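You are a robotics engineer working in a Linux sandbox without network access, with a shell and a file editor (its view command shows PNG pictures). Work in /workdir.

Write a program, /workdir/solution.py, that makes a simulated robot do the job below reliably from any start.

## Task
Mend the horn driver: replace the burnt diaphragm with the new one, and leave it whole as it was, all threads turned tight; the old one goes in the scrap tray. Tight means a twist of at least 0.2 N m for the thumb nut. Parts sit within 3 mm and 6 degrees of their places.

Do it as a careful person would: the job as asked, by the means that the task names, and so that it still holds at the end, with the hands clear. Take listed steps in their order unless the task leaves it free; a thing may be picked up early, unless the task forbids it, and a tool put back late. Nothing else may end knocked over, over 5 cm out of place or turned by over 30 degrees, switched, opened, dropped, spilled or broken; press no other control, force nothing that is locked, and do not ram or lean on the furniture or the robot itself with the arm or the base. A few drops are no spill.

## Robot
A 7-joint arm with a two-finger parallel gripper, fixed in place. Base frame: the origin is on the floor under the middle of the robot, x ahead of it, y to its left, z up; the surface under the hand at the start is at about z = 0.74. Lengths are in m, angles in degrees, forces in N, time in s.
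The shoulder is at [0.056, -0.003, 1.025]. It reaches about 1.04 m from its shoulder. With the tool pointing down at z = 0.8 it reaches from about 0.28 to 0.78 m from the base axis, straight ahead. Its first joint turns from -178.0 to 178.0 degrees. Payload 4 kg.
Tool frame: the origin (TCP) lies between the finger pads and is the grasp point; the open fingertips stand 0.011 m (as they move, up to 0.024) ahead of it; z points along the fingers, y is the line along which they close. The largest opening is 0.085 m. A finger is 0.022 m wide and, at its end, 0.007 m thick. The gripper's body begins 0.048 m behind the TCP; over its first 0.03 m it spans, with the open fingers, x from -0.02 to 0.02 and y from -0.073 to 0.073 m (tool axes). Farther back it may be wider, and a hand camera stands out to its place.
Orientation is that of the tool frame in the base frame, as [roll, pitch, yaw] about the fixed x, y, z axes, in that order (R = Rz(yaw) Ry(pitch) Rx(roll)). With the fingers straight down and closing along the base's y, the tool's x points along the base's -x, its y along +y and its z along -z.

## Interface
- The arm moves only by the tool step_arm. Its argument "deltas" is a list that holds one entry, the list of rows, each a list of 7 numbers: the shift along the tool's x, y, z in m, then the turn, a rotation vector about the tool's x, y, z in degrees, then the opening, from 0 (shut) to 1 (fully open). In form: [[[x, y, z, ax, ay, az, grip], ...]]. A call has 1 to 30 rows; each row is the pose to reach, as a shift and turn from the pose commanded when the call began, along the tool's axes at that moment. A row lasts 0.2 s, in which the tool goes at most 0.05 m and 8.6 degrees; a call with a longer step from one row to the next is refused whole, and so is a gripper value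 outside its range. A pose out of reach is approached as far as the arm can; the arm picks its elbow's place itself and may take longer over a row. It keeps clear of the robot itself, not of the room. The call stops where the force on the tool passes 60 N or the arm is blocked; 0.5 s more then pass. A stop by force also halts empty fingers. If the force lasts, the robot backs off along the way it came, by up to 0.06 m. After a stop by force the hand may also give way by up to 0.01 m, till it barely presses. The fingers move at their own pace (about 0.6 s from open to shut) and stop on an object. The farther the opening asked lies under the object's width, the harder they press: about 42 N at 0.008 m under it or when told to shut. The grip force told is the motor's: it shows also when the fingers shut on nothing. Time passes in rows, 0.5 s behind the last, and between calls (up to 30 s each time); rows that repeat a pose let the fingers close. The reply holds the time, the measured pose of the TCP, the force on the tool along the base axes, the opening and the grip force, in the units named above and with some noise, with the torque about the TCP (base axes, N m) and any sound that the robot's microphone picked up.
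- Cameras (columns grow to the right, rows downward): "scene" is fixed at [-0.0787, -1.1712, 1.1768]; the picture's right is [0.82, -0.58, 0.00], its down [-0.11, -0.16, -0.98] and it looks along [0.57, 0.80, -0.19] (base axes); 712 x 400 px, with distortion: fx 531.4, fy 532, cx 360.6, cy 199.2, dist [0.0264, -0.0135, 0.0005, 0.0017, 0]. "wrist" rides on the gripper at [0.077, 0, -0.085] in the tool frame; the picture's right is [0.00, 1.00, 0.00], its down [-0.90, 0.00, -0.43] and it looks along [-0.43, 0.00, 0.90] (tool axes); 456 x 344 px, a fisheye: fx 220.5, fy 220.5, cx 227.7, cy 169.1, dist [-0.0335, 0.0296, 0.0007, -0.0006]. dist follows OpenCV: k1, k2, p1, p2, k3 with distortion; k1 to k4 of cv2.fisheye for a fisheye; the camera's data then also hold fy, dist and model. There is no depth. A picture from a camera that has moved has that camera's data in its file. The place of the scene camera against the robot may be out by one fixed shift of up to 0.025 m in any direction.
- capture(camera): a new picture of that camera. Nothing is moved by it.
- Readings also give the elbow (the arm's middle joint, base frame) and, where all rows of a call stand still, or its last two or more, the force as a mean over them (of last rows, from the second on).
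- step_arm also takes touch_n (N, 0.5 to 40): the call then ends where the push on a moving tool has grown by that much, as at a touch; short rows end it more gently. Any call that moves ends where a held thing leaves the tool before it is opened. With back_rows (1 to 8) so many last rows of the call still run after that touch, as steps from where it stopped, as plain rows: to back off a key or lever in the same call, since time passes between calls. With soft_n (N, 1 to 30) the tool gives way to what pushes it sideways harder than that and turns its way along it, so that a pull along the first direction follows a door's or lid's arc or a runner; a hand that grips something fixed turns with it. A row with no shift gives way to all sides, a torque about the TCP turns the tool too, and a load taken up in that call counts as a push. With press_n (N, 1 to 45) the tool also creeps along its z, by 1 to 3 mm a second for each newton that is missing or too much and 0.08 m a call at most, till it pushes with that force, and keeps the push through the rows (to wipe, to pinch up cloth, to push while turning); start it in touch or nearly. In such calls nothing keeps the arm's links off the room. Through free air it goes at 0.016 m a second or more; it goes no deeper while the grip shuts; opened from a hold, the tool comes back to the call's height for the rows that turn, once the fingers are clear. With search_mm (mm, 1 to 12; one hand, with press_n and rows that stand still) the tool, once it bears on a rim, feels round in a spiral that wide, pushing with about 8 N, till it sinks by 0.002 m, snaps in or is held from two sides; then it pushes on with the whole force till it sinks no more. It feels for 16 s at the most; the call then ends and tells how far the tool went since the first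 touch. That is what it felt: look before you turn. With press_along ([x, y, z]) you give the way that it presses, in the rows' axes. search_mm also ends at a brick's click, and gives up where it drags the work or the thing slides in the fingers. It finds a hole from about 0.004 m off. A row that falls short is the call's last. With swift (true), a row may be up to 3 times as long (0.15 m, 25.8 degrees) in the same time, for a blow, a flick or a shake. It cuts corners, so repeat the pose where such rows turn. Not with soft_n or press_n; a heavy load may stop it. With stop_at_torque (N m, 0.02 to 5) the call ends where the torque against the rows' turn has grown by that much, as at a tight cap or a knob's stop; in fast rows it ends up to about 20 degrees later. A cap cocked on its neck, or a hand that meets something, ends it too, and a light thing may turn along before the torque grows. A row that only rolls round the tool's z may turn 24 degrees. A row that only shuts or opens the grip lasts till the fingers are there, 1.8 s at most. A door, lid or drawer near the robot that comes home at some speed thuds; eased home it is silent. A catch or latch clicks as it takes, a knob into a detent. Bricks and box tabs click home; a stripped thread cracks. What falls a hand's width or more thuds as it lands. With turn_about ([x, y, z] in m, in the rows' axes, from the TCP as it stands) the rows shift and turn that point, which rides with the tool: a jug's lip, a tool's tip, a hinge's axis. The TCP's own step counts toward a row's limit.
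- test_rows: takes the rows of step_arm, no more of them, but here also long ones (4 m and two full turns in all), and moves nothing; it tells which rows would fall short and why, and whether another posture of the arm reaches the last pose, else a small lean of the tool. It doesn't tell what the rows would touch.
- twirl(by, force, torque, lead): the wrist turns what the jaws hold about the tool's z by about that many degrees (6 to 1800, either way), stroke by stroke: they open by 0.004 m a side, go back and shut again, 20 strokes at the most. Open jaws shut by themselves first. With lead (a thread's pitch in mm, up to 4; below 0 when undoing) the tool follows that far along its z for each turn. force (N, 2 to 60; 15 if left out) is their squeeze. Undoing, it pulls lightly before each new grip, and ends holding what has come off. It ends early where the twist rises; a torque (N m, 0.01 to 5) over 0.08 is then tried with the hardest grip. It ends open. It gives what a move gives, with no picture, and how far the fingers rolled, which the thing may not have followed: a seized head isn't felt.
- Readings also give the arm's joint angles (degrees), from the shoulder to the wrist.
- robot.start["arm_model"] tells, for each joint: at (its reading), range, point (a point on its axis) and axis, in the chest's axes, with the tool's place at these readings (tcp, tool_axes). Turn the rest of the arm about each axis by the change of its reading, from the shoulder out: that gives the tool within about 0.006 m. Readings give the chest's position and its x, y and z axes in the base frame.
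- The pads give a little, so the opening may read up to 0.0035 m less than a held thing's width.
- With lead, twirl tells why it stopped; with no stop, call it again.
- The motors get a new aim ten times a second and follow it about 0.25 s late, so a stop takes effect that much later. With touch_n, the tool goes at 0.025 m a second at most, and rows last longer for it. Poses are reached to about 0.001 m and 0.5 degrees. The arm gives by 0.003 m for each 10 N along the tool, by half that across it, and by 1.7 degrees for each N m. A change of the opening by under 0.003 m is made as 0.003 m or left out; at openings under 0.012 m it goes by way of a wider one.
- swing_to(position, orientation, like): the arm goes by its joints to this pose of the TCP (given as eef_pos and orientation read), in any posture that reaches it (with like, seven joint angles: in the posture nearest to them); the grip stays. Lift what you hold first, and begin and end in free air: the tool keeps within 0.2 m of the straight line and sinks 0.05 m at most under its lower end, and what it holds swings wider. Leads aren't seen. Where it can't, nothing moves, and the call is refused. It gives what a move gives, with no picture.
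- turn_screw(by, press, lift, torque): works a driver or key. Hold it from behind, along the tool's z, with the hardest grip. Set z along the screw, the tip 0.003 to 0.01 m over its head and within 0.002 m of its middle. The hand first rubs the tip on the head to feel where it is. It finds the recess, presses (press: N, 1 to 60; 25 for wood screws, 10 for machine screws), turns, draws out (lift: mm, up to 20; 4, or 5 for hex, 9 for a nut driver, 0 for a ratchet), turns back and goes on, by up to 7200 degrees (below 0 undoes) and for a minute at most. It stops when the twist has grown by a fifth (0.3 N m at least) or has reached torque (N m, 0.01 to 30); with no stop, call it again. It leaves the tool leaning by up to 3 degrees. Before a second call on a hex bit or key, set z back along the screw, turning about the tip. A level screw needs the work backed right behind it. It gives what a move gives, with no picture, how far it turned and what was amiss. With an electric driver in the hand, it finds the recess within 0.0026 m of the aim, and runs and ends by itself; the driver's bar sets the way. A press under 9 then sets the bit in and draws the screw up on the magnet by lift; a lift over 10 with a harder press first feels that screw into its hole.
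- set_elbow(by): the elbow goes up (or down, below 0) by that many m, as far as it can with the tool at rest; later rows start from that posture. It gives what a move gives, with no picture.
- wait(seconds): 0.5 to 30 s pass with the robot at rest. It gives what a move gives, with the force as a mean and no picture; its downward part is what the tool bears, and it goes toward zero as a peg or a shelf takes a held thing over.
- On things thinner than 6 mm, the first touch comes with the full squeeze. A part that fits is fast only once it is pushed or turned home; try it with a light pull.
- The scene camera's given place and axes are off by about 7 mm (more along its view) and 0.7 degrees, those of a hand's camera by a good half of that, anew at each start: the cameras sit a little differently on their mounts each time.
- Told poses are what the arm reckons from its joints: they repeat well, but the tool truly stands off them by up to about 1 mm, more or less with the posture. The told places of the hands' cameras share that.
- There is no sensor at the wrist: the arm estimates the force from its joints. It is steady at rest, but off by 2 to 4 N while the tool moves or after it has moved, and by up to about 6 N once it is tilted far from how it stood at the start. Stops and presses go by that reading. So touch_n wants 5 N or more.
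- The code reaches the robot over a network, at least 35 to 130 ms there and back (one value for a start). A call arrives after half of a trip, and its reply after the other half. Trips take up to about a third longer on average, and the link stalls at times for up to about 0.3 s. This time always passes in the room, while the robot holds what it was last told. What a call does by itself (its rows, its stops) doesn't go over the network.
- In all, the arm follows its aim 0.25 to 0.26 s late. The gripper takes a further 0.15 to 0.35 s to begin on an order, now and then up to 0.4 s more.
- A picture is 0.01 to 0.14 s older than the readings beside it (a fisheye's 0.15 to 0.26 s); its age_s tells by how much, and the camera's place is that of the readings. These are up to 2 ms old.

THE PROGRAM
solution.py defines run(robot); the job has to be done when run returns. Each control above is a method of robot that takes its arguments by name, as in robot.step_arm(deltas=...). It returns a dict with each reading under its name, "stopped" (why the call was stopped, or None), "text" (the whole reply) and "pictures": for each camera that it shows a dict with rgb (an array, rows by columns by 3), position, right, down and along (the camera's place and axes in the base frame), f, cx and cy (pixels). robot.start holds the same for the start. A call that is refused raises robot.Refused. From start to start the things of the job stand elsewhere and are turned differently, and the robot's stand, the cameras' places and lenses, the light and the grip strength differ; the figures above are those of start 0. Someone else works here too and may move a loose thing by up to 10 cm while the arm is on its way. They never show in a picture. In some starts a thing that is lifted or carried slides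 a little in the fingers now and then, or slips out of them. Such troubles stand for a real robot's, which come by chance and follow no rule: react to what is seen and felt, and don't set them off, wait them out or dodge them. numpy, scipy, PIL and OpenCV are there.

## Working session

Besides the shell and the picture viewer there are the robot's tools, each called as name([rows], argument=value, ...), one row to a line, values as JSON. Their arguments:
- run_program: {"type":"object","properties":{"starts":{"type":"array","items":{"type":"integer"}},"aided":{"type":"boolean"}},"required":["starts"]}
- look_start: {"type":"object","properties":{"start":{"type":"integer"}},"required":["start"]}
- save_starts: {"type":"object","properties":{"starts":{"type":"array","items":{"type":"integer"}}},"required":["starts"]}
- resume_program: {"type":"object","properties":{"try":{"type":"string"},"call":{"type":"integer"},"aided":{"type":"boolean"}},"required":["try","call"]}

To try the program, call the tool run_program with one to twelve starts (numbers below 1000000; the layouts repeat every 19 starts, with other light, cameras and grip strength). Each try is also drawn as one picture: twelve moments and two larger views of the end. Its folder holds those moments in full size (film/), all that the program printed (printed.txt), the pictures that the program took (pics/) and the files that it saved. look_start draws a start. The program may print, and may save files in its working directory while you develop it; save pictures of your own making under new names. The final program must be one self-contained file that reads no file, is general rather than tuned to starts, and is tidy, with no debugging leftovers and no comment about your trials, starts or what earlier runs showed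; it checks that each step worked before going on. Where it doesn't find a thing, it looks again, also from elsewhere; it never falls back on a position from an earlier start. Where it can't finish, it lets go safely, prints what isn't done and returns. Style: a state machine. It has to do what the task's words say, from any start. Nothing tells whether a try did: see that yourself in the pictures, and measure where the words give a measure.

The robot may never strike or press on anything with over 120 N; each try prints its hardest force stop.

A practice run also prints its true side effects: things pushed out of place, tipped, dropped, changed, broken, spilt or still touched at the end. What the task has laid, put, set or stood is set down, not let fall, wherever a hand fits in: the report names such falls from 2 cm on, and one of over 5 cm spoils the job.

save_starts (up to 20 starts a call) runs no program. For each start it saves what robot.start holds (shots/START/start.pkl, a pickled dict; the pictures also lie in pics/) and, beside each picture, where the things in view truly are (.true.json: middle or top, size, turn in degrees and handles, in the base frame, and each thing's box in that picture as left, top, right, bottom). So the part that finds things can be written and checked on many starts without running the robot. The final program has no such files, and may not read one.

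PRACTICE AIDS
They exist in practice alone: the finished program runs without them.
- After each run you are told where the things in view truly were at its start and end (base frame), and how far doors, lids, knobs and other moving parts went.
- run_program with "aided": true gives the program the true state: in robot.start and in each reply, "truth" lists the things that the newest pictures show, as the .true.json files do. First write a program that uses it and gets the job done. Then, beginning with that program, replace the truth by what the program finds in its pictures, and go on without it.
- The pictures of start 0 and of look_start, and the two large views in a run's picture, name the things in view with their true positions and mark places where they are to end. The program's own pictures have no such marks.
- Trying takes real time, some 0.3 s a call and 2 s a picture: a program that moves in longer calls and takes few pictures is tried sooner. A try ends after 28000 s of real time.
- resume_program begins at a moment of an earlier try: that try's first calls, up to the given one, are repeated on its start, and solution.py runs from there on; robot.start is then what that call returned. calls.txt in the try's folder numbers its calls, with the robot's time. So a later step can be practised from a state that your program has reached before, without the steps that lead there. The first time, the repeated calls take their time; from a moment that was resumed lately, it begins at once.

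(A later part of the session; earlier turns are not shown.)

View /tmp/m_scene.png

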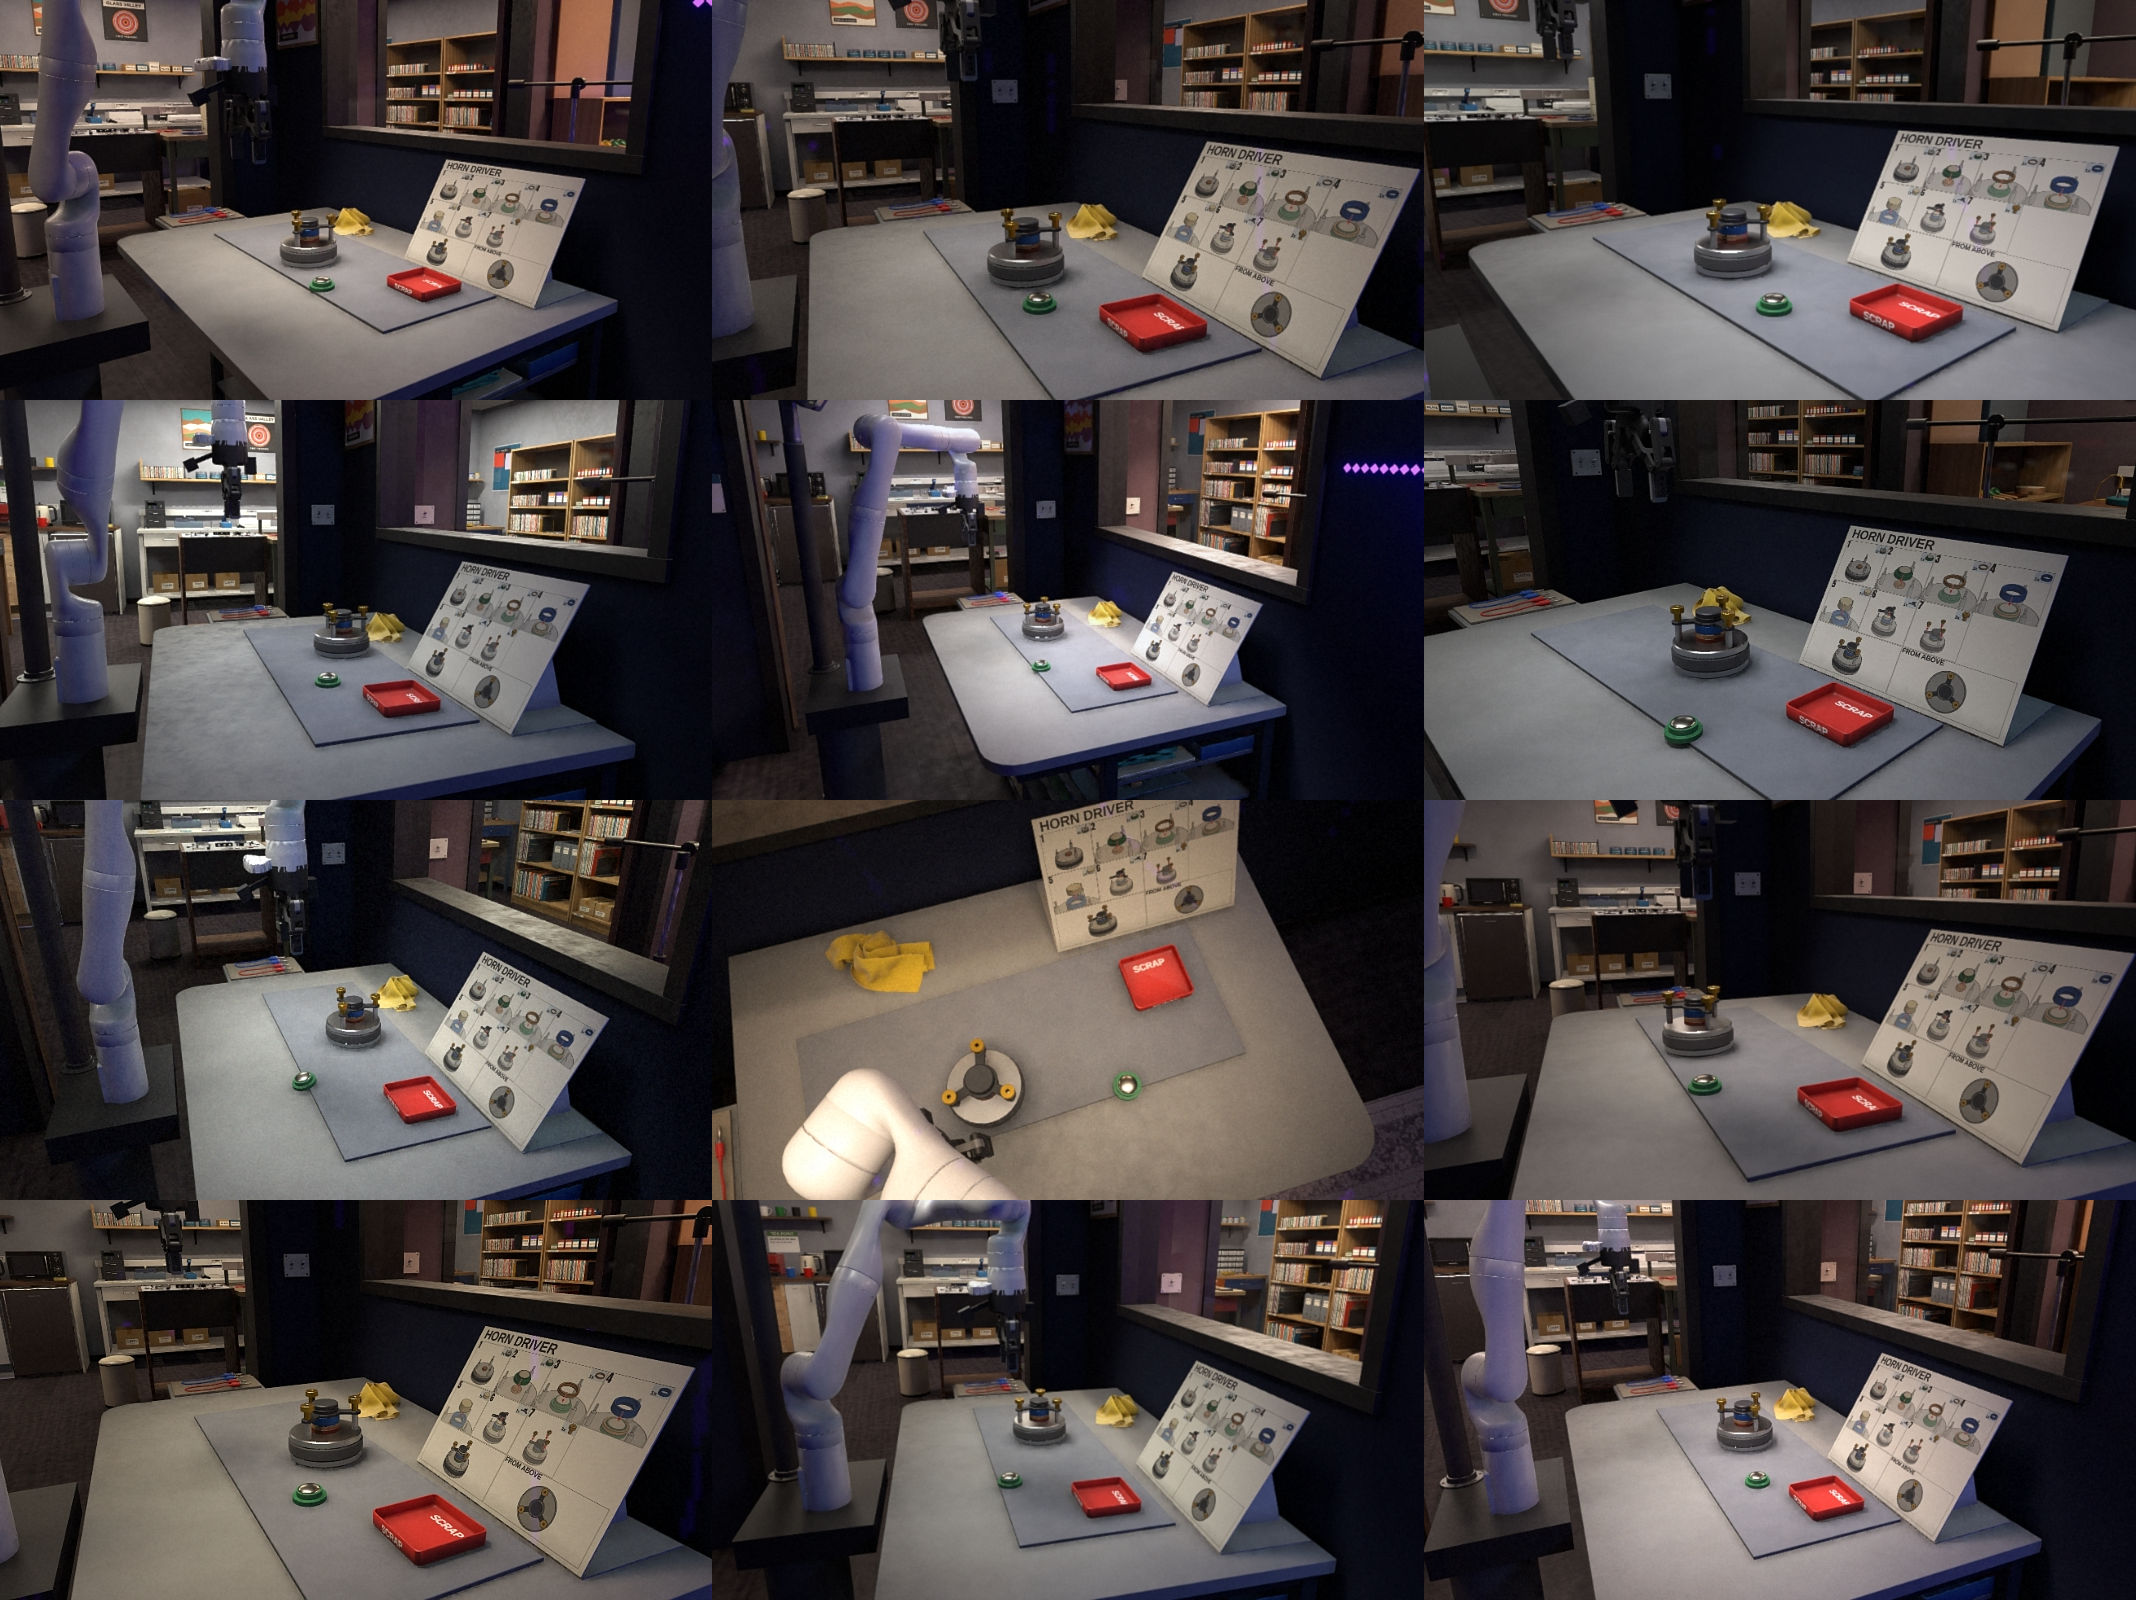

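View /tmp/m_wrist.png

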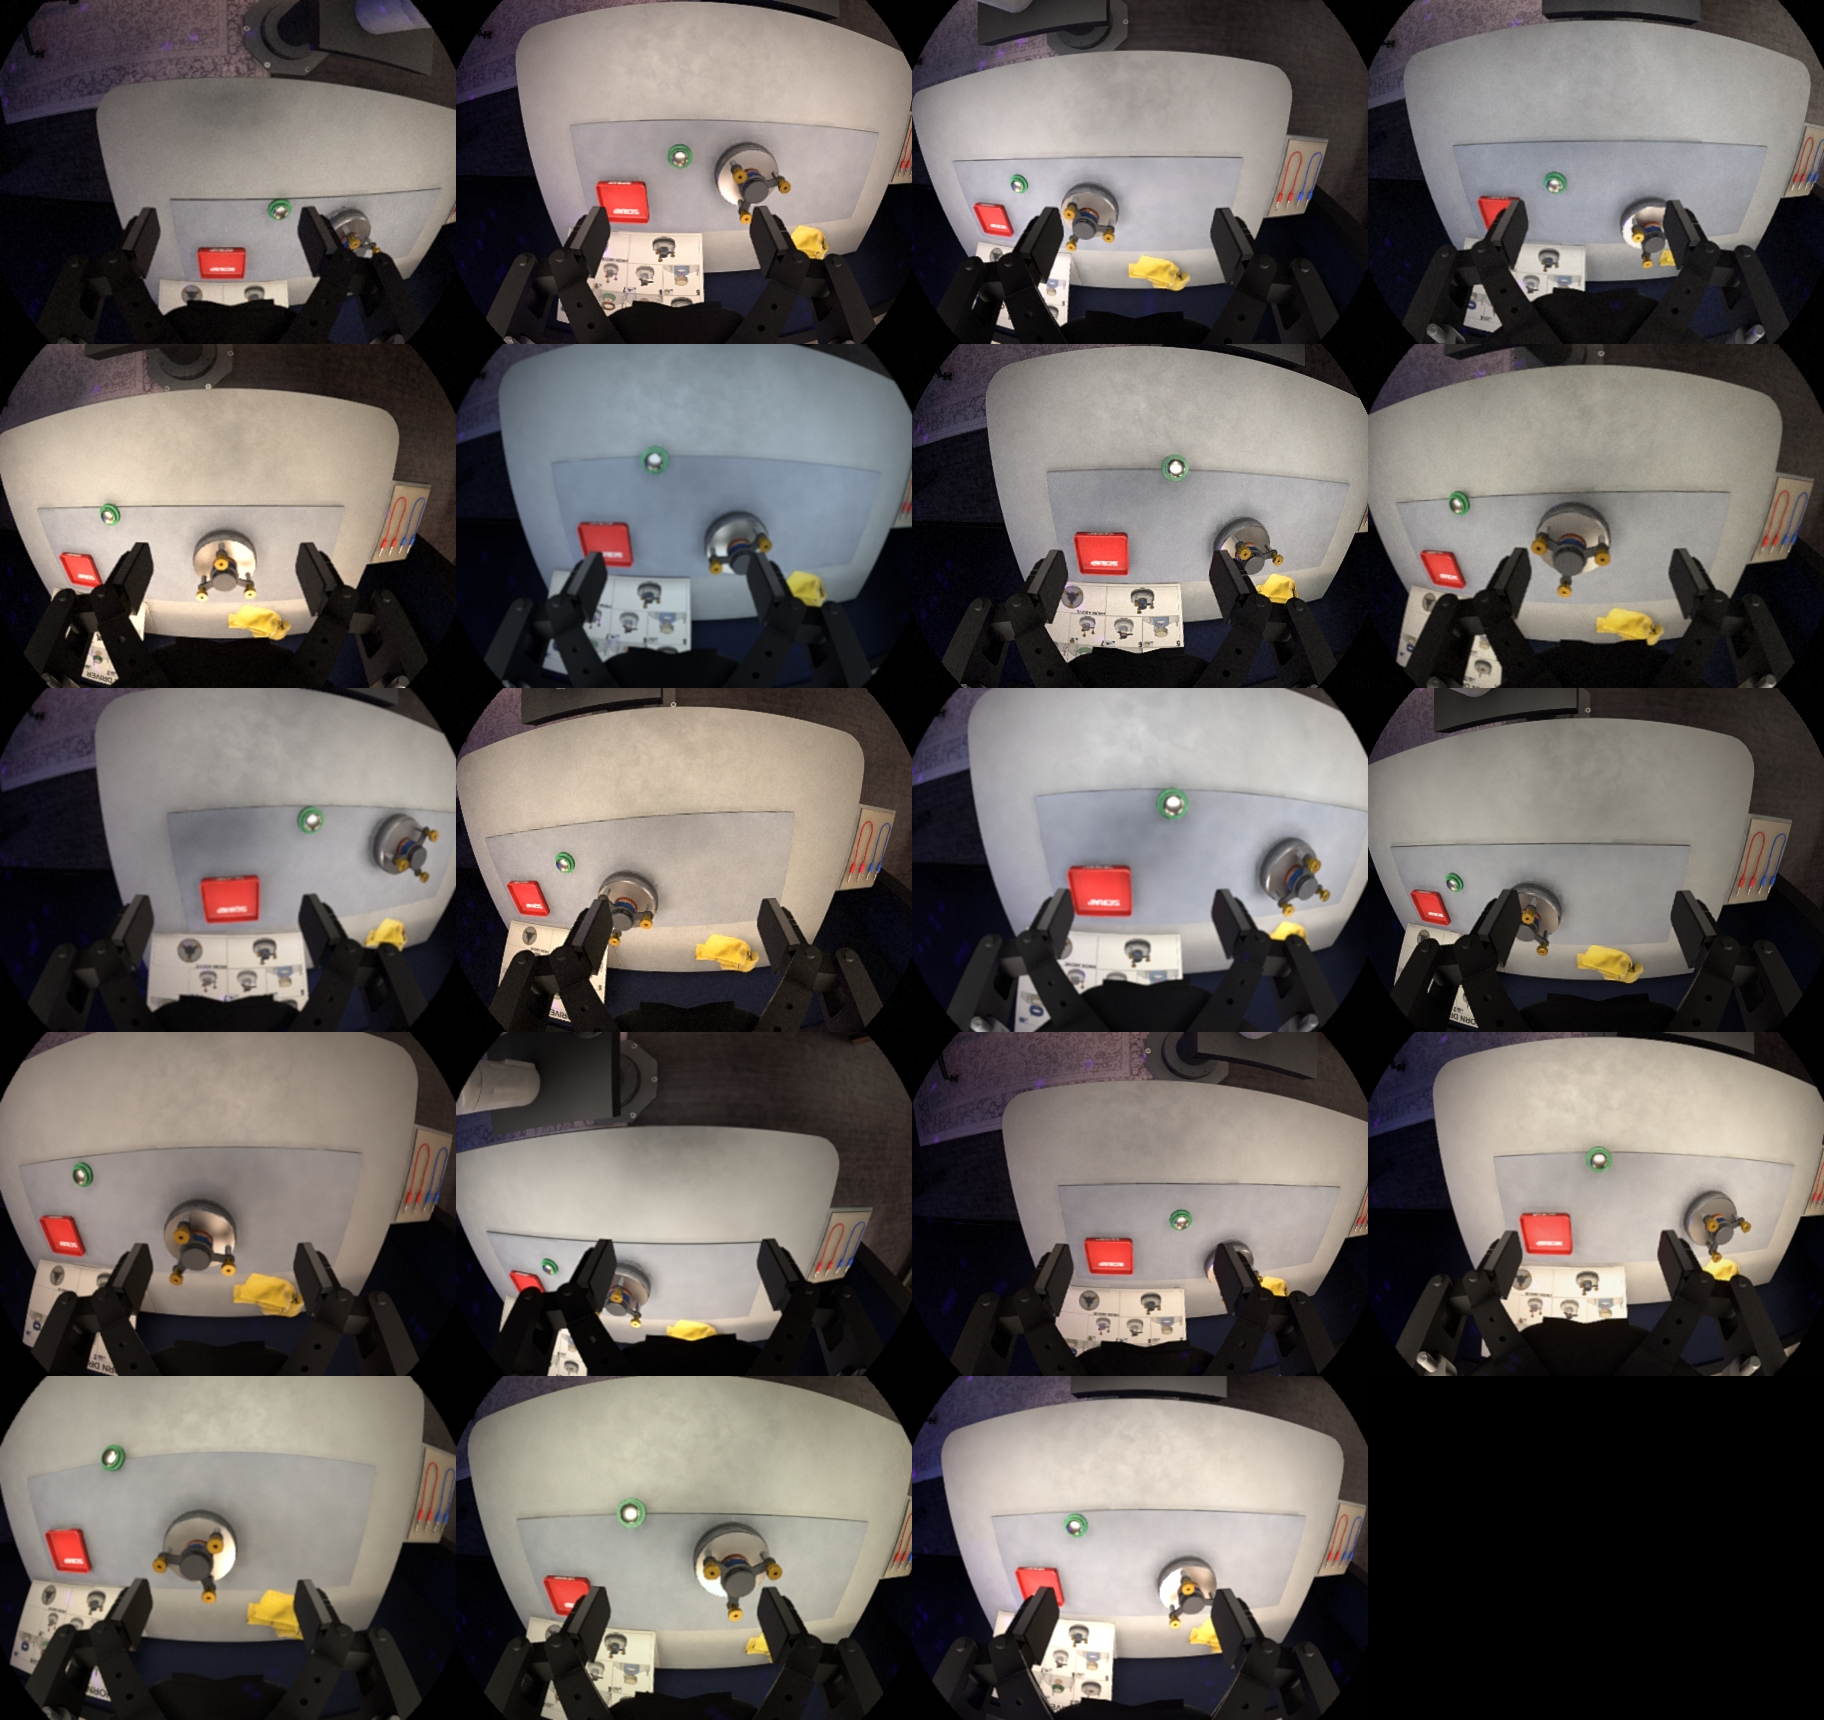

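```bash
cd /workdir; python3 -c "
from PIL import Image
import pickle,json
d=pickle.load(open('shots/2/start.pkl','rb'))
im=Image.fromarray(d['pictures']['scene']['rgb'])
a=im.crop((420,120,700,340)).resize((1400,1100),Image.LANCZOS)
a.save('/tmp/a.png')
W=Image.new('RGB',(1600,800))
for i,s in enumerate([2,8]):
    d=pickle.load(open(f'shots/{s}/start.pkl','rb'))
    im=Image.fromarray(d['pictures']['scene']['rgb'])
    t=json.load(open(f'shots/{s}/pics/000_scene.true.json'))['things']
    b=t[0]['box']; cx=(b[0]+b[2])//2; cy=(b[1]+b[3])//2
    W.paste(im.crop((cx-60,cy-55,cx+70,cy+75)).resize((800,800),Image.LANCZOS),(i*800,0))
W.save('/tmp/b.png')
"; grep -h -o '"name": "new diaphragm"[^}]*' shots/*/pics/000_scene.true.json
```

```text
"name": "new diaphragm", "centre": [0.53, -0.19, 0.76], "size": [0.058, 0.057, 0.025], "yaw": -107.0, "tilt": 0, "foot_top_z": [0.748, 0.773], "box": [309, 276, 335, 293]
"name": "new diaphragm", "centre": [0.54, -0.18, 0.76], "size": [0.058, 0.057, 0.025], "yaw": -90.0, "tilt": 0, "foot_top_z": [0.748, 0.773], "box": [310, 292, 344, 315]
"name": "new diaphragm", "centre": [0.454, -0.025, 0.76], "size": [0.058, 0.057, 0.025], "yaw": 42.0, "tilt": 0, "foot_top_z": [0.748, 0.773], "box": [285, 272, 310, 289]
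"name": "new diaphragm", "centre": [0.565, -0.138, 0.76], "size": [0.058, 0.057, 0.025], "yaw": -153.0, "tilt": 0, "foot_top_z": [0.748, 0.773], "box": [321, 272, 346, 289]
"name": "new diaphragm", "centre": [0.496, -0.245, 0.76], "size": [0.058, 0.057, 0.025], "yaw": 38.0, "tilt": 0, "foot_top_z": [0.748, 0.773], "box": [302, 275, 327, 295]
"name": "new diaphragm", "centre": [0.557, -0.043, 0.76], "size": [0.058, 0.057, 0.025], "yaw": -38.0, "tilt": 0, "foot_top_z": [0.748, 0.773], "box": [357, 263, 386, 291]
"name": "new diaphragm", "centre": [0.573, -0.154, 0.76], "size": [0.058, 0.057, 0.025], "yaw": 131.0, "tilt": 0, "foot_top_z": [0.748, 0.773], "box": [316, 260, 344, 288]
"name": "new diaphragm", "centre": [0.466, -0.18, 0.76], "size": [0.058, 0.057, 0.025], "yaw": 68.0, "tilt": 0, "foot_top_z": [0.748, 0.773], "box": [257, 301, 293, 327]
"name": "new diaphragm", "centre": [0.448, -0.095, 0.759], "size": [0.058, 0.057, 0.025], "yaw": -132.0, "tilt": 14, "foot_top_z": [0.737, 0.781], "box": [214, 272, 249, 297]
"name": "new diaphragm", "centre": [0.5, -0.143, 0.759], "size": [0.058, 0.057, 0.025], "yaw": 80.0, "tilt": 15, "foot_top_z": [0.739, 0.78], "box": [301, 302, 332, 332]
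"name": "new diaphragm", "centre": [0.474, -0.125, 0.76], "size": [0.058, 0.057, 0.025], "yaw": 120.0, "tilt": 0, "foot_top_z": [0.748, 0.773], "box": [303, 326, 343, 355]
"name": "new diaphragm", "centre": [0.559, -0.053, 0.76], "size": [0.058, 0.057, 0.025], "yaw": 69.0, "tilt": 0, "foot_top_z": [0.748, 0.773], "box": [332, 293, 368, 317]
"name": "new diaphragm", "centre": [0.561, -0.117, 0.76], "size": [0.058, 0.057, 0.025], "yaw": -130.0, "tilt": 0, "foot_top_z": [0.748, 0.773], "box": [315, 272, 340, 289]
"name": "new diaphragm", "centre": [0.559, -0.099, 0.76], "size": [0.058, 0.057, 0.025], "yaw": 132.0, "tilt": 0, "foot_top_z": [0.748, 0.773], "box": [319, 260, 339, 272]
"name": "new diaphragm", "centre": [0.462, -0.146, 0.76], "size": [0.058, 0.057, 0.025], "yaw": 156.0, "tilt": 0, "foot_top_z": [0.748, 0.773], "box": [240, 315, 279, 344]
"name": "new diaphragm", "centre": [0.448, -0.112, 0.759], "size": [0.058, 0.057, 0.025], "yaw": -132.0, "tilt": 14, "foot_top_z": [0.737, 0.781], "box": [292, 272, 317, 291]
"name": "new diaphragm", "centre": [0.503, -0.121, 0.76], "size": [0.058, 0.057, 0.025], "yaw": 43.0, "tilt": 0, "foot_top_z": [0.748, 0.773], "box": [400, 272, 430, 301]
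"name": "new diaphragm", "centre": [0.461, -0.006, 0.76], "size": [0.058, 0.057, 0.025], "yaw": -10.0, "tilt": 0, "foot_top_z": [0.748, 0.773], "box": [264, 274, 298, 296]
"name": "new diaphragm", "centre": [0.533, -0.045, 0.76], "size": [0.058, 0.057, 0.025], "yaw": 135.0, "tilt": 0, "foot_top_z": [0.748, 0.773], "box": [292, 283, 327, 307]
```

View /tmp/a.png

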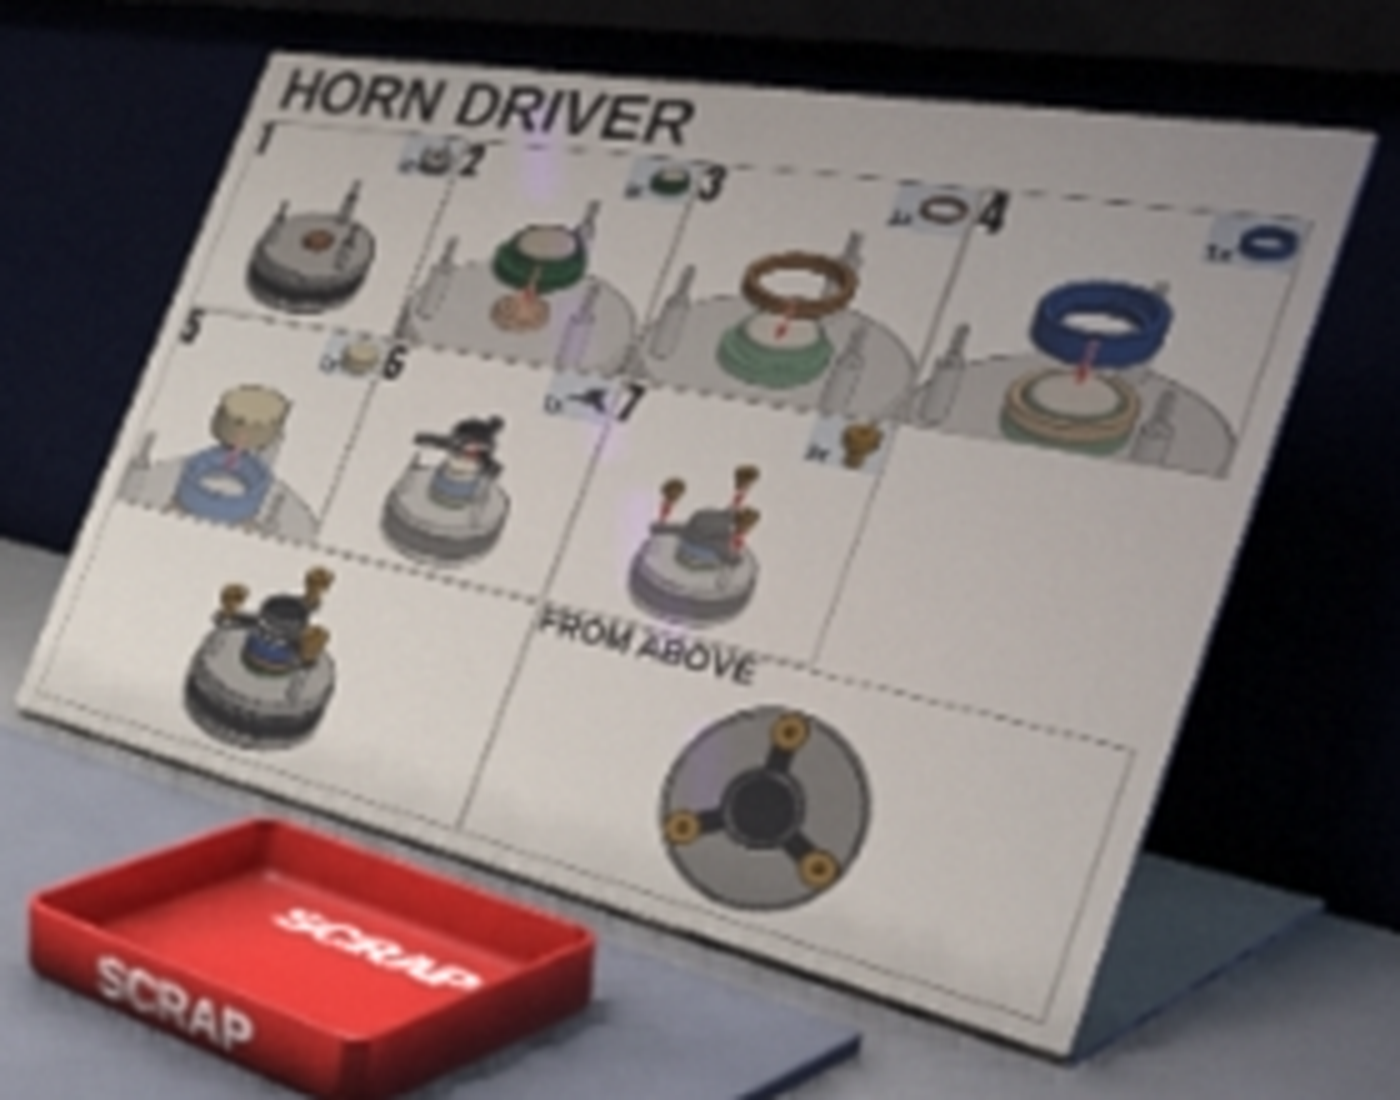

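View /tmp/b.png

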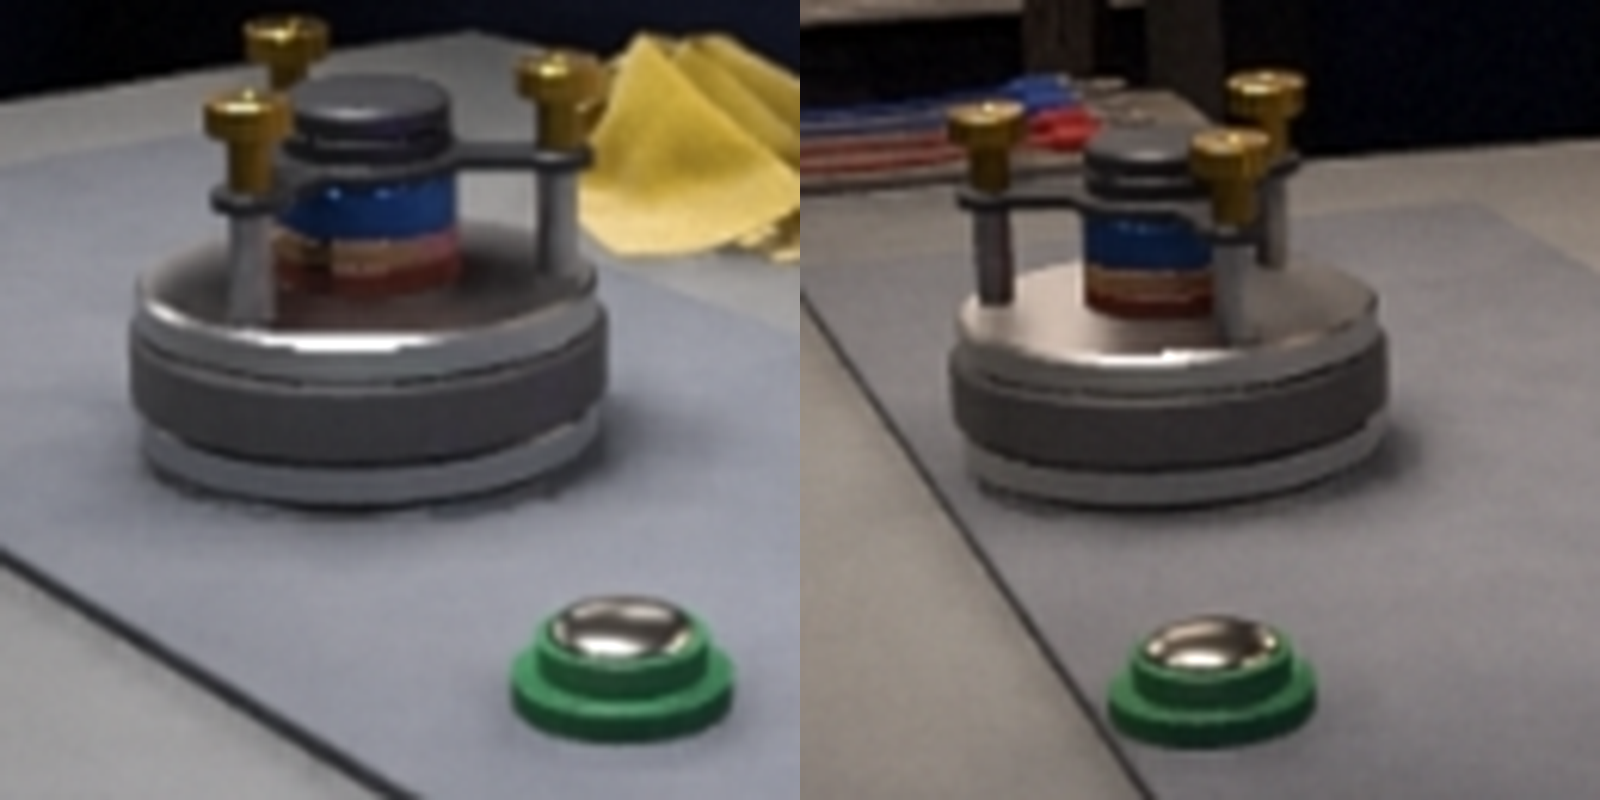

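```bash
mkdir -p /workdir/dev && cd /workdir && cat > dev/base.py <<'EOF'
import pickle, time
import numpy as np
from scipy.spatial.transform import Rotation as Rot

def down(yaw, tilt=0.0):
    return Rot.from_euler('z', yaw, degrees=True) * Rot.from_euler('x', 180, degrees=True) * Rot.from_euler('y', tilt, degrees=True)

class Arm:
    def __init__(self, robot):
        self.robot = robot
        self.log = []
        self.take(robot.start)
        self.grip = min(1.0, self.r['opening'] / 0.085)
        self.truth = robot.start.get('truth')
    def take(self, r):
        self.r = r
        if 'eef_pos' in r:
            self.p = np.array(r['eef_pos'], float)
            self.R = Rot.from_euler('xyz', r['orientation'], degrees=True)
        if r.get('truth'): self.truth = r['truth']
        return r
    def show(self, tag=''):
        r = self.r
        print(tag, 't', r['time_s'], 'p', r['eef_pos'], 'o', r['orientation'], 'F', r['wrist_force'], 'T', r['torque'], 'open', r['opening'], r['gripper_force'], 'j', r['joint angles'], 'STOP' if r['stopped'] else '', r['stopped'] or '')
    def rows(self, p, R, step=0.04, turn=8.0):
        d = self.R.inv().apply(np.array(p) - self.p)
        w = (self.R.inv() * R).as_rotvec(degrees=True)
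        n = int(max(1, np.ceil(np.linalg.norm(d) / step), np.ceil(np.linalg.norm(w) / turn)))
        return [[*(d * k / n), *(w * k / n), self.grip] for k in range(1, n + 1)]
    def move(self, p, R=None, step=0.04, turn=8.0, **kw):
        R = self.R if R is None else R
        while True:
            rows = self.rows(p, R, step, turn)
            r = self.take(self.robot.step_arm(deltas=[[list(map(float, x)) for x in rows[:30]]], **kw))
            if len(rows) <= 30 or r['stopped']: return r
    def yaw(self):
        x = self.R.apply([1, 0, 0]); return np.degrees(np.arctan2(x[1], x[0]))
    def setgrip(self, width, n=1):
        self.grip = float(np.clip(width / 0.085, 0, 1))
        return self.take(self.robot.step_arm(deltas=[[[0, 0, 0, 0, 0, 0, self.grip]] * n]))
    def snap(self, tag, cam='wrist'):
        r = self.robot.capture(camera=cam)
        self.take(r)
        pic = r['pictures'][cam]
        self.log.append(dict(tag=tag, cam=cam, pic=pic, p=self.p.copy(), R=self.R.as_matrix(), truth=r.get('truth'), opening=r.get('opening')))
        return pic
    def save(self):
        pickle.dump(self.log, open('log.pkl', 'wb'))
    def thing(self, name):
        return [t for t in self.truth if t['name'] == name]
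EOF
cat > dev/e1.py <<'EOF'
def run(robot):
    a = Arm(robot)
    print(robot.start['truth'])
    c = np.array(a.thing('driver magnet')[0]['centre'])
    a.show('start')
    r = a.move([c[0]-0.05, c[1], 1.05], down(-120))
    print(r['text']); print(r.keys(), list(r['pictures']))
    a.snap('first'); print(a.r['text'], a.r.keys())
    for yaw, z in [(-120, 0.93), (-60, 0.93), (0, 0.93), (60, 0.93), (120, 0.93), (120, 0.90), (0, 0.90)]:
        a.move([c[0], c[1], z], down(yaw)); a.show(f'yaw {yaw}')
        a.move([c[0], c[1], z], down(yaw)); a.show(f'yaw {yaw}')
        a.snap(f'y{yaw}')
    a.move([c[0]-0.05, c[1], 1.05], down(-90))
    a.move([c[0]-0.05, c[1], 1.05], down(-160))
    a.show('pre')
    a.move([0.66, -0.25, 1.0], down(-170, -30)); a.show('board')
    a.snap('board')
    a.move([0.66, -0.12, 1.0], down(-170, -30)); a.show('board')
    a.snap('board')
    a.save()
EOF
cat dev/base.py dev/e1.py > solution.py
```

```text
(no output)
```

run_program(starts=[1], aided=true)

```text
start 1: the program ran to its end; ended at 32 s after 29 calls; force stops 0; side effects: none; picture: runs/002_start1/film.png
truly, at the start (base frame, m): driver magnet middle [0.575, -0.025, 0.803], turned -105.0 degrees; new diaphragm middle [0.54, -0.18, 0.76], turned -90.0 degrees; cork gasket middle [0.575, -0.025, 0.817], turned -105.0 degrees; clamp ring middle [0.575, -0.025, 0.829], turned -105.0 degrees; back cover middle [0.589, -0.029, 0.851], turned -105.0 degrees; thumb nut middle [0.633, -0.04, 0.859], turned -105.0 degrees; thumb nut middle [0.559, 0.033, 0.859], turned -105.0 degrees; thumb nut middle [0.532, -0.067, 0.859], turned -105.0 degrees; burnt diaphragm middle [0.575, -0.025, 0.816], turned -105.0 degrees; scrap tray top [0.665, -0.33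, 0.752], turned -90.0 degrees
truly, at the end (base frame, m): driver magnet middle [0.575, -0.025, 0.803], turned -105.0 degrees; new diaphragm middle [0.54, -0.18, 0.76], turned -90.0 degrees; cork gasket middle [0.575, -0.025, 0.817], turned -105.0 degrees; clamp ring middle [0.575, -0.025, 0.829], turned -105.0 degrees; back cover middle [0.589, -0.029, 0.851], turned -105.0 degrees; thumb nut middle [0.633, -0.04, 0.859], turned -105.0 degrees; thumb nut middle [0.559, 0.033, 0.859], turned -105.0 degrees; thumb nut middle [0.532, -0.067, 0.859], turned -105.0 degrees; burnt diaphragm middle [0.575, -0.025, 0.816], turned -105.0 degrees; scrap tray top [0.665, -0.33, 0.752], turned -90.0 degrees; grey bench mat middle [0.615, -0.01, 0.744], turned -90.0 degrees; scrap tray middle [0.665, -0.33, 0.76], turned -90.0 degrees; driver leaflet middle [0.88, -0.33, 0.873], turned -90.0 degrees
0.2, -60.3] F [-0.8, 0.4, 1.6] T [0.27, -0.21, -0.03] open 0.0852 0.0 j [-3.7, 33.6, -1.2, 81.9, 0.7, 64.7, -57.8]  
yaw -60 t 7.8 p [0.5747, -0.0249, 0.93] o [-179.9, -0.2, -59.7] F [-1.5, 0.2, 0.1] T [0.31, -0.37, 0.03] open 0.0852 0.1 j [-3.6, 33.4, -1.2, 82.4, 0.9, 64.1, -57.5]  
yaw 0 t 10.0 p [0.5753, -0.024, 0.9299] o [-179.9, 0.2, 0.0] F [0.2, 0.6, 1.6] T [-0.04, -0.05, 0.13] open 0.0852 0.0 j [-13.2, 35.1, -17.4, 81.4, 10.7, 65.4, -5.8]  
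yaw 0 t 10.8 p [0.5749, -0.0255, 0.9301] o [179.9, -0.3, -0.2] F [0.2, 0.0, 1.7] T [-0.01, -0.07, 0.1] open 0.0852 0.1 j [-13.2, 34.7, -17.2, 82.0, 10.9, 64.6, -5.9]  
yaw 60 t 13.1 p [0.5754, -0.025, 0.9294] o [-179.7, 0.2, 60.2] F [1.1, 1.5, 1.9] T [-0.15, 0.1, 0.07] open 0.0852 0.1 j [-21.0, 37.8, -31.5, 80.8, 20.2, 67.4, 47.2]  
yaw 60 t 13.8 p [0.5748, -0.0247, 0.9307] o [179.8, 0.1, 60.0] F [1.4, 1.2, 2.4] T [-0.1, 0.23, -0.05] open 0.0852 0.1 j [-20.9, 37.3, -31.5, 81.5, 20.3, 66.8, 46.7]  
yaw 120 t 16.1 p [0.575, -0.0253, 0.9302] o [179.5, -0.1, 119.8] F [-1.6, -1.8, 1.5] T [0.39, -0.36, 0.06] open 0.0852 0.0 j [-29.1, 41.8, -47.3, 81.3, 31.1, 70.0, 98.5]  
yaw 120 t 17.0 p [0.5754, -0.0249, 0.9298] o [-179.6, 0.0, 120.0] F [-1.0, 0.2, 0.4] T [-0.06, -0.39, 0.06] open 0.0852 0.1 j [-28.2, 42.2, -46.9, 80.5, 31.3, 71.2, 98.5]  
yaw 120 t 17.9 p [0.5743, -0.0246, 0.8999] o [-180.0, -0.2, 120.0] F [-0.2, -0.1, 1.5] T [-0.04, -0.06, 0.14] open 0.0852 0.0 j [-28.4, 43.8, -45.9, 83.6, 32.6, 66.5, 97.4]  
yaw 120 t 18.6 p [0.5755, -0.0257, 0.9001] o [179.9, 0.0, 120.0] F [-1.1, 0.9, 1.9] T [-0.1, -0.16, 0.08] open 0.0852 0.1 j [-28.3, 43.8, -45.8, 83.6, 32.7, 66.4, 97.3]  
yaw 0 t 22.5 p [0.5747, -0.0245, 0.8998] o [-179.9, -0.1, 0.1] F [-0.9, 1.0, 1.2] T [-0.15, -0.19, -0.18] open 0.0852 0.0 j [-12.3, 36.5, -15.5, 84.5, 10.4, 60.3, -5.3]  
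yaw 0 t 23.2 p [0.5747, -0.025, 0.8998] o [179.7, 0.1, -0.3] F [-0.6, 0.9, 2.0] T [-0.07, -0.18, -0.26] open 0.0852 0.1 j [-11.8, 36.6, -15.1, 84.3, 10.7, 60.6, -6.1]  
pre t 28.7 p [0.5253, -0.0259, 1.0496] o [-179.8, 0.0, -160.0] F [1.3, 1.5, 1.8] T [-0.06, 0.08, -0.11] open 0.0852 0.0 j [8.8, 22.0, 18.2, 79.1, -6.6, 79.9, -150.7]  
board t 30.6 p [0.6594, -0.25, 0.9999] o [179.9, 29.7, -170.1] F [1.1, -1.0, -0.9] T [0.03, -0.06, -0.06] open 0.0852 0.0 j [-23.6, 33.6, 14.3, 77.0, -36.0, 53.1, -118.2]  
board t 32.1 p [0.6605, -0.1203, 0.9999] o [-179.8, 29.9, -170.1] F [1.1, -0.6, -1.1] T [0.26, 0.09, 0.23] open 0.0852 0.1 j [-8.7, 26.5, 14.3, 89.2, -31.4, 42.4, -130.8]
```

```bash
cd /workdir; ls runs/002_start1 runs/002_start1/pics | head -60; head -c 3500 runs/002_start1/printed.txt | tail -c 1800; cat runs/002_start1/calls.txt | head; cat > dev/mont.py <<'EOF'
import sys, pickle, numpy as np, cv2
def montage(ims, cols, path, scale=1.0):
    ims=[cv2.resize(i,None,fx=scale,fy=scale,interpolation=cv2.INTER_CUBIC if scale>1 else cv2.INTER_AREA) if scale!=1 else i for i in ims]
    h=max(i.shape[0] for i in ims); w=max(i.shape[1] for i in ims)
    rows=(len(ims)+cols-1)//cols
    W=np.zeros((rows*h,cols*w,3),np.uint8)
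    for k,i in enumerate(ims): W[k//cols*h:k//cols*h+i.shape[0],k%cols*w:k%cols*w+i.shape[1]]=i
    cv2.imwrite(path,W[...,::-1])
if __name__=='__main__':
    L=pickle.load(open(sys.argv[1]+'/log.pkl','rb'))
    idx=eval(sys.argv[2]); cols=int(sys.argv[3]); sc=float(sys.argv[4])
    crop=eval(sys.argv[5]) if len(sys.argv)>5 else None
    ims=[]
    for i in idx:
        im=L[i]['pic']['rgb'].copy()
        if crop: im=im[crop[1]:crop[3],crop[0]:crop[2]].copy()
        im=cv2.resize(im,None,fx=sc,fy=sc,interpolation=cv2.INTER_CUBIC)
        cv2.putText(im,f"{i} {L[i]['tag']}",(3,14),0,0.5,(255,255,0),1)
        ims.append(im)
    montage(ims,cols,'/tmp/m.png')
EOF
python3 dev/mont.py runs/002_start1 "[2,3,6,7,8,9]" 2 2
```

```text
runs/002_start1:
calls.txt
film
film.png
log.pkl
pics
printed.txt
solution.py

runs/002_start1/pics:
000_scene.json
000_scene.png
000_wrist.json
000_wrist.png
002_wrist.json
002_wrist.png
005_wrist.json
005_wrist.png
009_wrist.json
009_wrist.png
012_wrist.json
012_wrist.png
016_wrist.json
016_wrist.png
019_wrist.json
019_wrist.png
023_wrist.json
023_wrist.png
026_wrist.json
026_wrist.png
031_wrist.json
031_wrist.png
034_wrist.json
034_wrist.png
5]
opening: 0.0852
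gripper_force: 0.1
joint angles: [5.8, 21.9, 13.4, 78.7, -4.8, 80.1, -112.3]
elbow: [0.2179, 0.0112, 1.4151]
joints allow a turn about the tool's z of: [70.0, -340.0]
chest position: [-0.0002, 0.0001, 1.0248]
chest axes: [[1.0, 0.0, 0.0], [0.0, 1.0, 0.0], [0.0, 0.0, 1.0]]
dict_keys(['stopped', 'text', 'time_s', 'eef_pos', 'orientation', 'wrist_force', 'torque', 'opening', 'gripper_force', 'joint angles', 'elbow', "joints allow a turn about the tool's z of", 'chest position', 'chest axes', 'truth', 'pictures']) []
taken dict_keys(['stopped', 'text', 'taken', 'truth', 'pictures'])
yaw -120 t 3.8 p [0.5753, -0.0249, 0.9296] o [-180.0, 0.0, -120.0] F [-0.3, 0.3, 2.5] T [0.01, -0.1, 0.01] open 0.0852 0.6 j [4.9, 33.7, 12.9, 82.4, -7.8, 64.8, -110.7]  
yaw -120 t 4.5 p [0.575, -0.0254, 0.9296] o [-179.9, 0.2, -120.0] F [0.0, 0.6, 2.3] T [-0.06, 0.0, -0.01] open 0.0852 0.1 j [4.7, 33.5, 12.9, 82.7, -8.0, 64.4, -110.5]  
yaw -60 t 6.8 p [0.5748, -0.0254, 0.9303] o [179.9, 0.2, -60.3] F [-0.8, 0.4, 1.6] T [0.27, -0.21, -0.03] open 0.0852 0.0 j [-3.7, 33.6, -1.2, 81.9, 0.7, 64.7, -57.8]  
yaw -60 t 7.8 p [0.5747, -0.0249, 0.93] o [-179.9, -0.2, -59.7] F [-1.5, 0.2, 0.1] T [0.31, -0.37, 0.03] open 0.0852 0.1 j [-3.6, 33.4, -1.2, 82.4, 0.9, 64.1, -57.5]  
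yaw 0 t 10.0 p [0.5753, -0.024, 0.9299] o [-179.9, 0.2, 0.0] F [0.2, 0.6, 1.6] T [-0.04, -0.05, 0.13] open 0.0852 0.0 j [-13.2, 35.1, -17.4, 81.4, 10.7, 65.4, -5.8]  
yaw 0 t 10.8 p [0.5749, -0.0255, 0.9301] o [179.9, -0.3, -0.2] F [0.2, 0.0, 1.7] T [-0.01, -0.07, 0.1] open 0.0852 0.1 j [-13.2, 34.7, -17.2, 82.0, 10.9, 64.6, -5.9]  
yaw 60 t 13.1 p [0.5754, -0.025, 0.9294] o [-179.7, 0.2, 60.2] F [1.1, 1.5, 1.9] T [-0.15, 0.1, 0.07] open 0.0852 0.1 j [-21.0, 37.8, -31.5, 80.8, 20.2, 67.4, 47.2]  
yaw 60 t 13.8 p1 2.3 s step_arm
2 2.4 s capture
3 3.8 s step_arm
4 4.5 s step_arm
5 4.6 s capture
6 6.8 s step_arm
7 7.8 s step_arm
8 7.8 s capture
9 10.0 s step_arm
10 10.8 s step_arm
```

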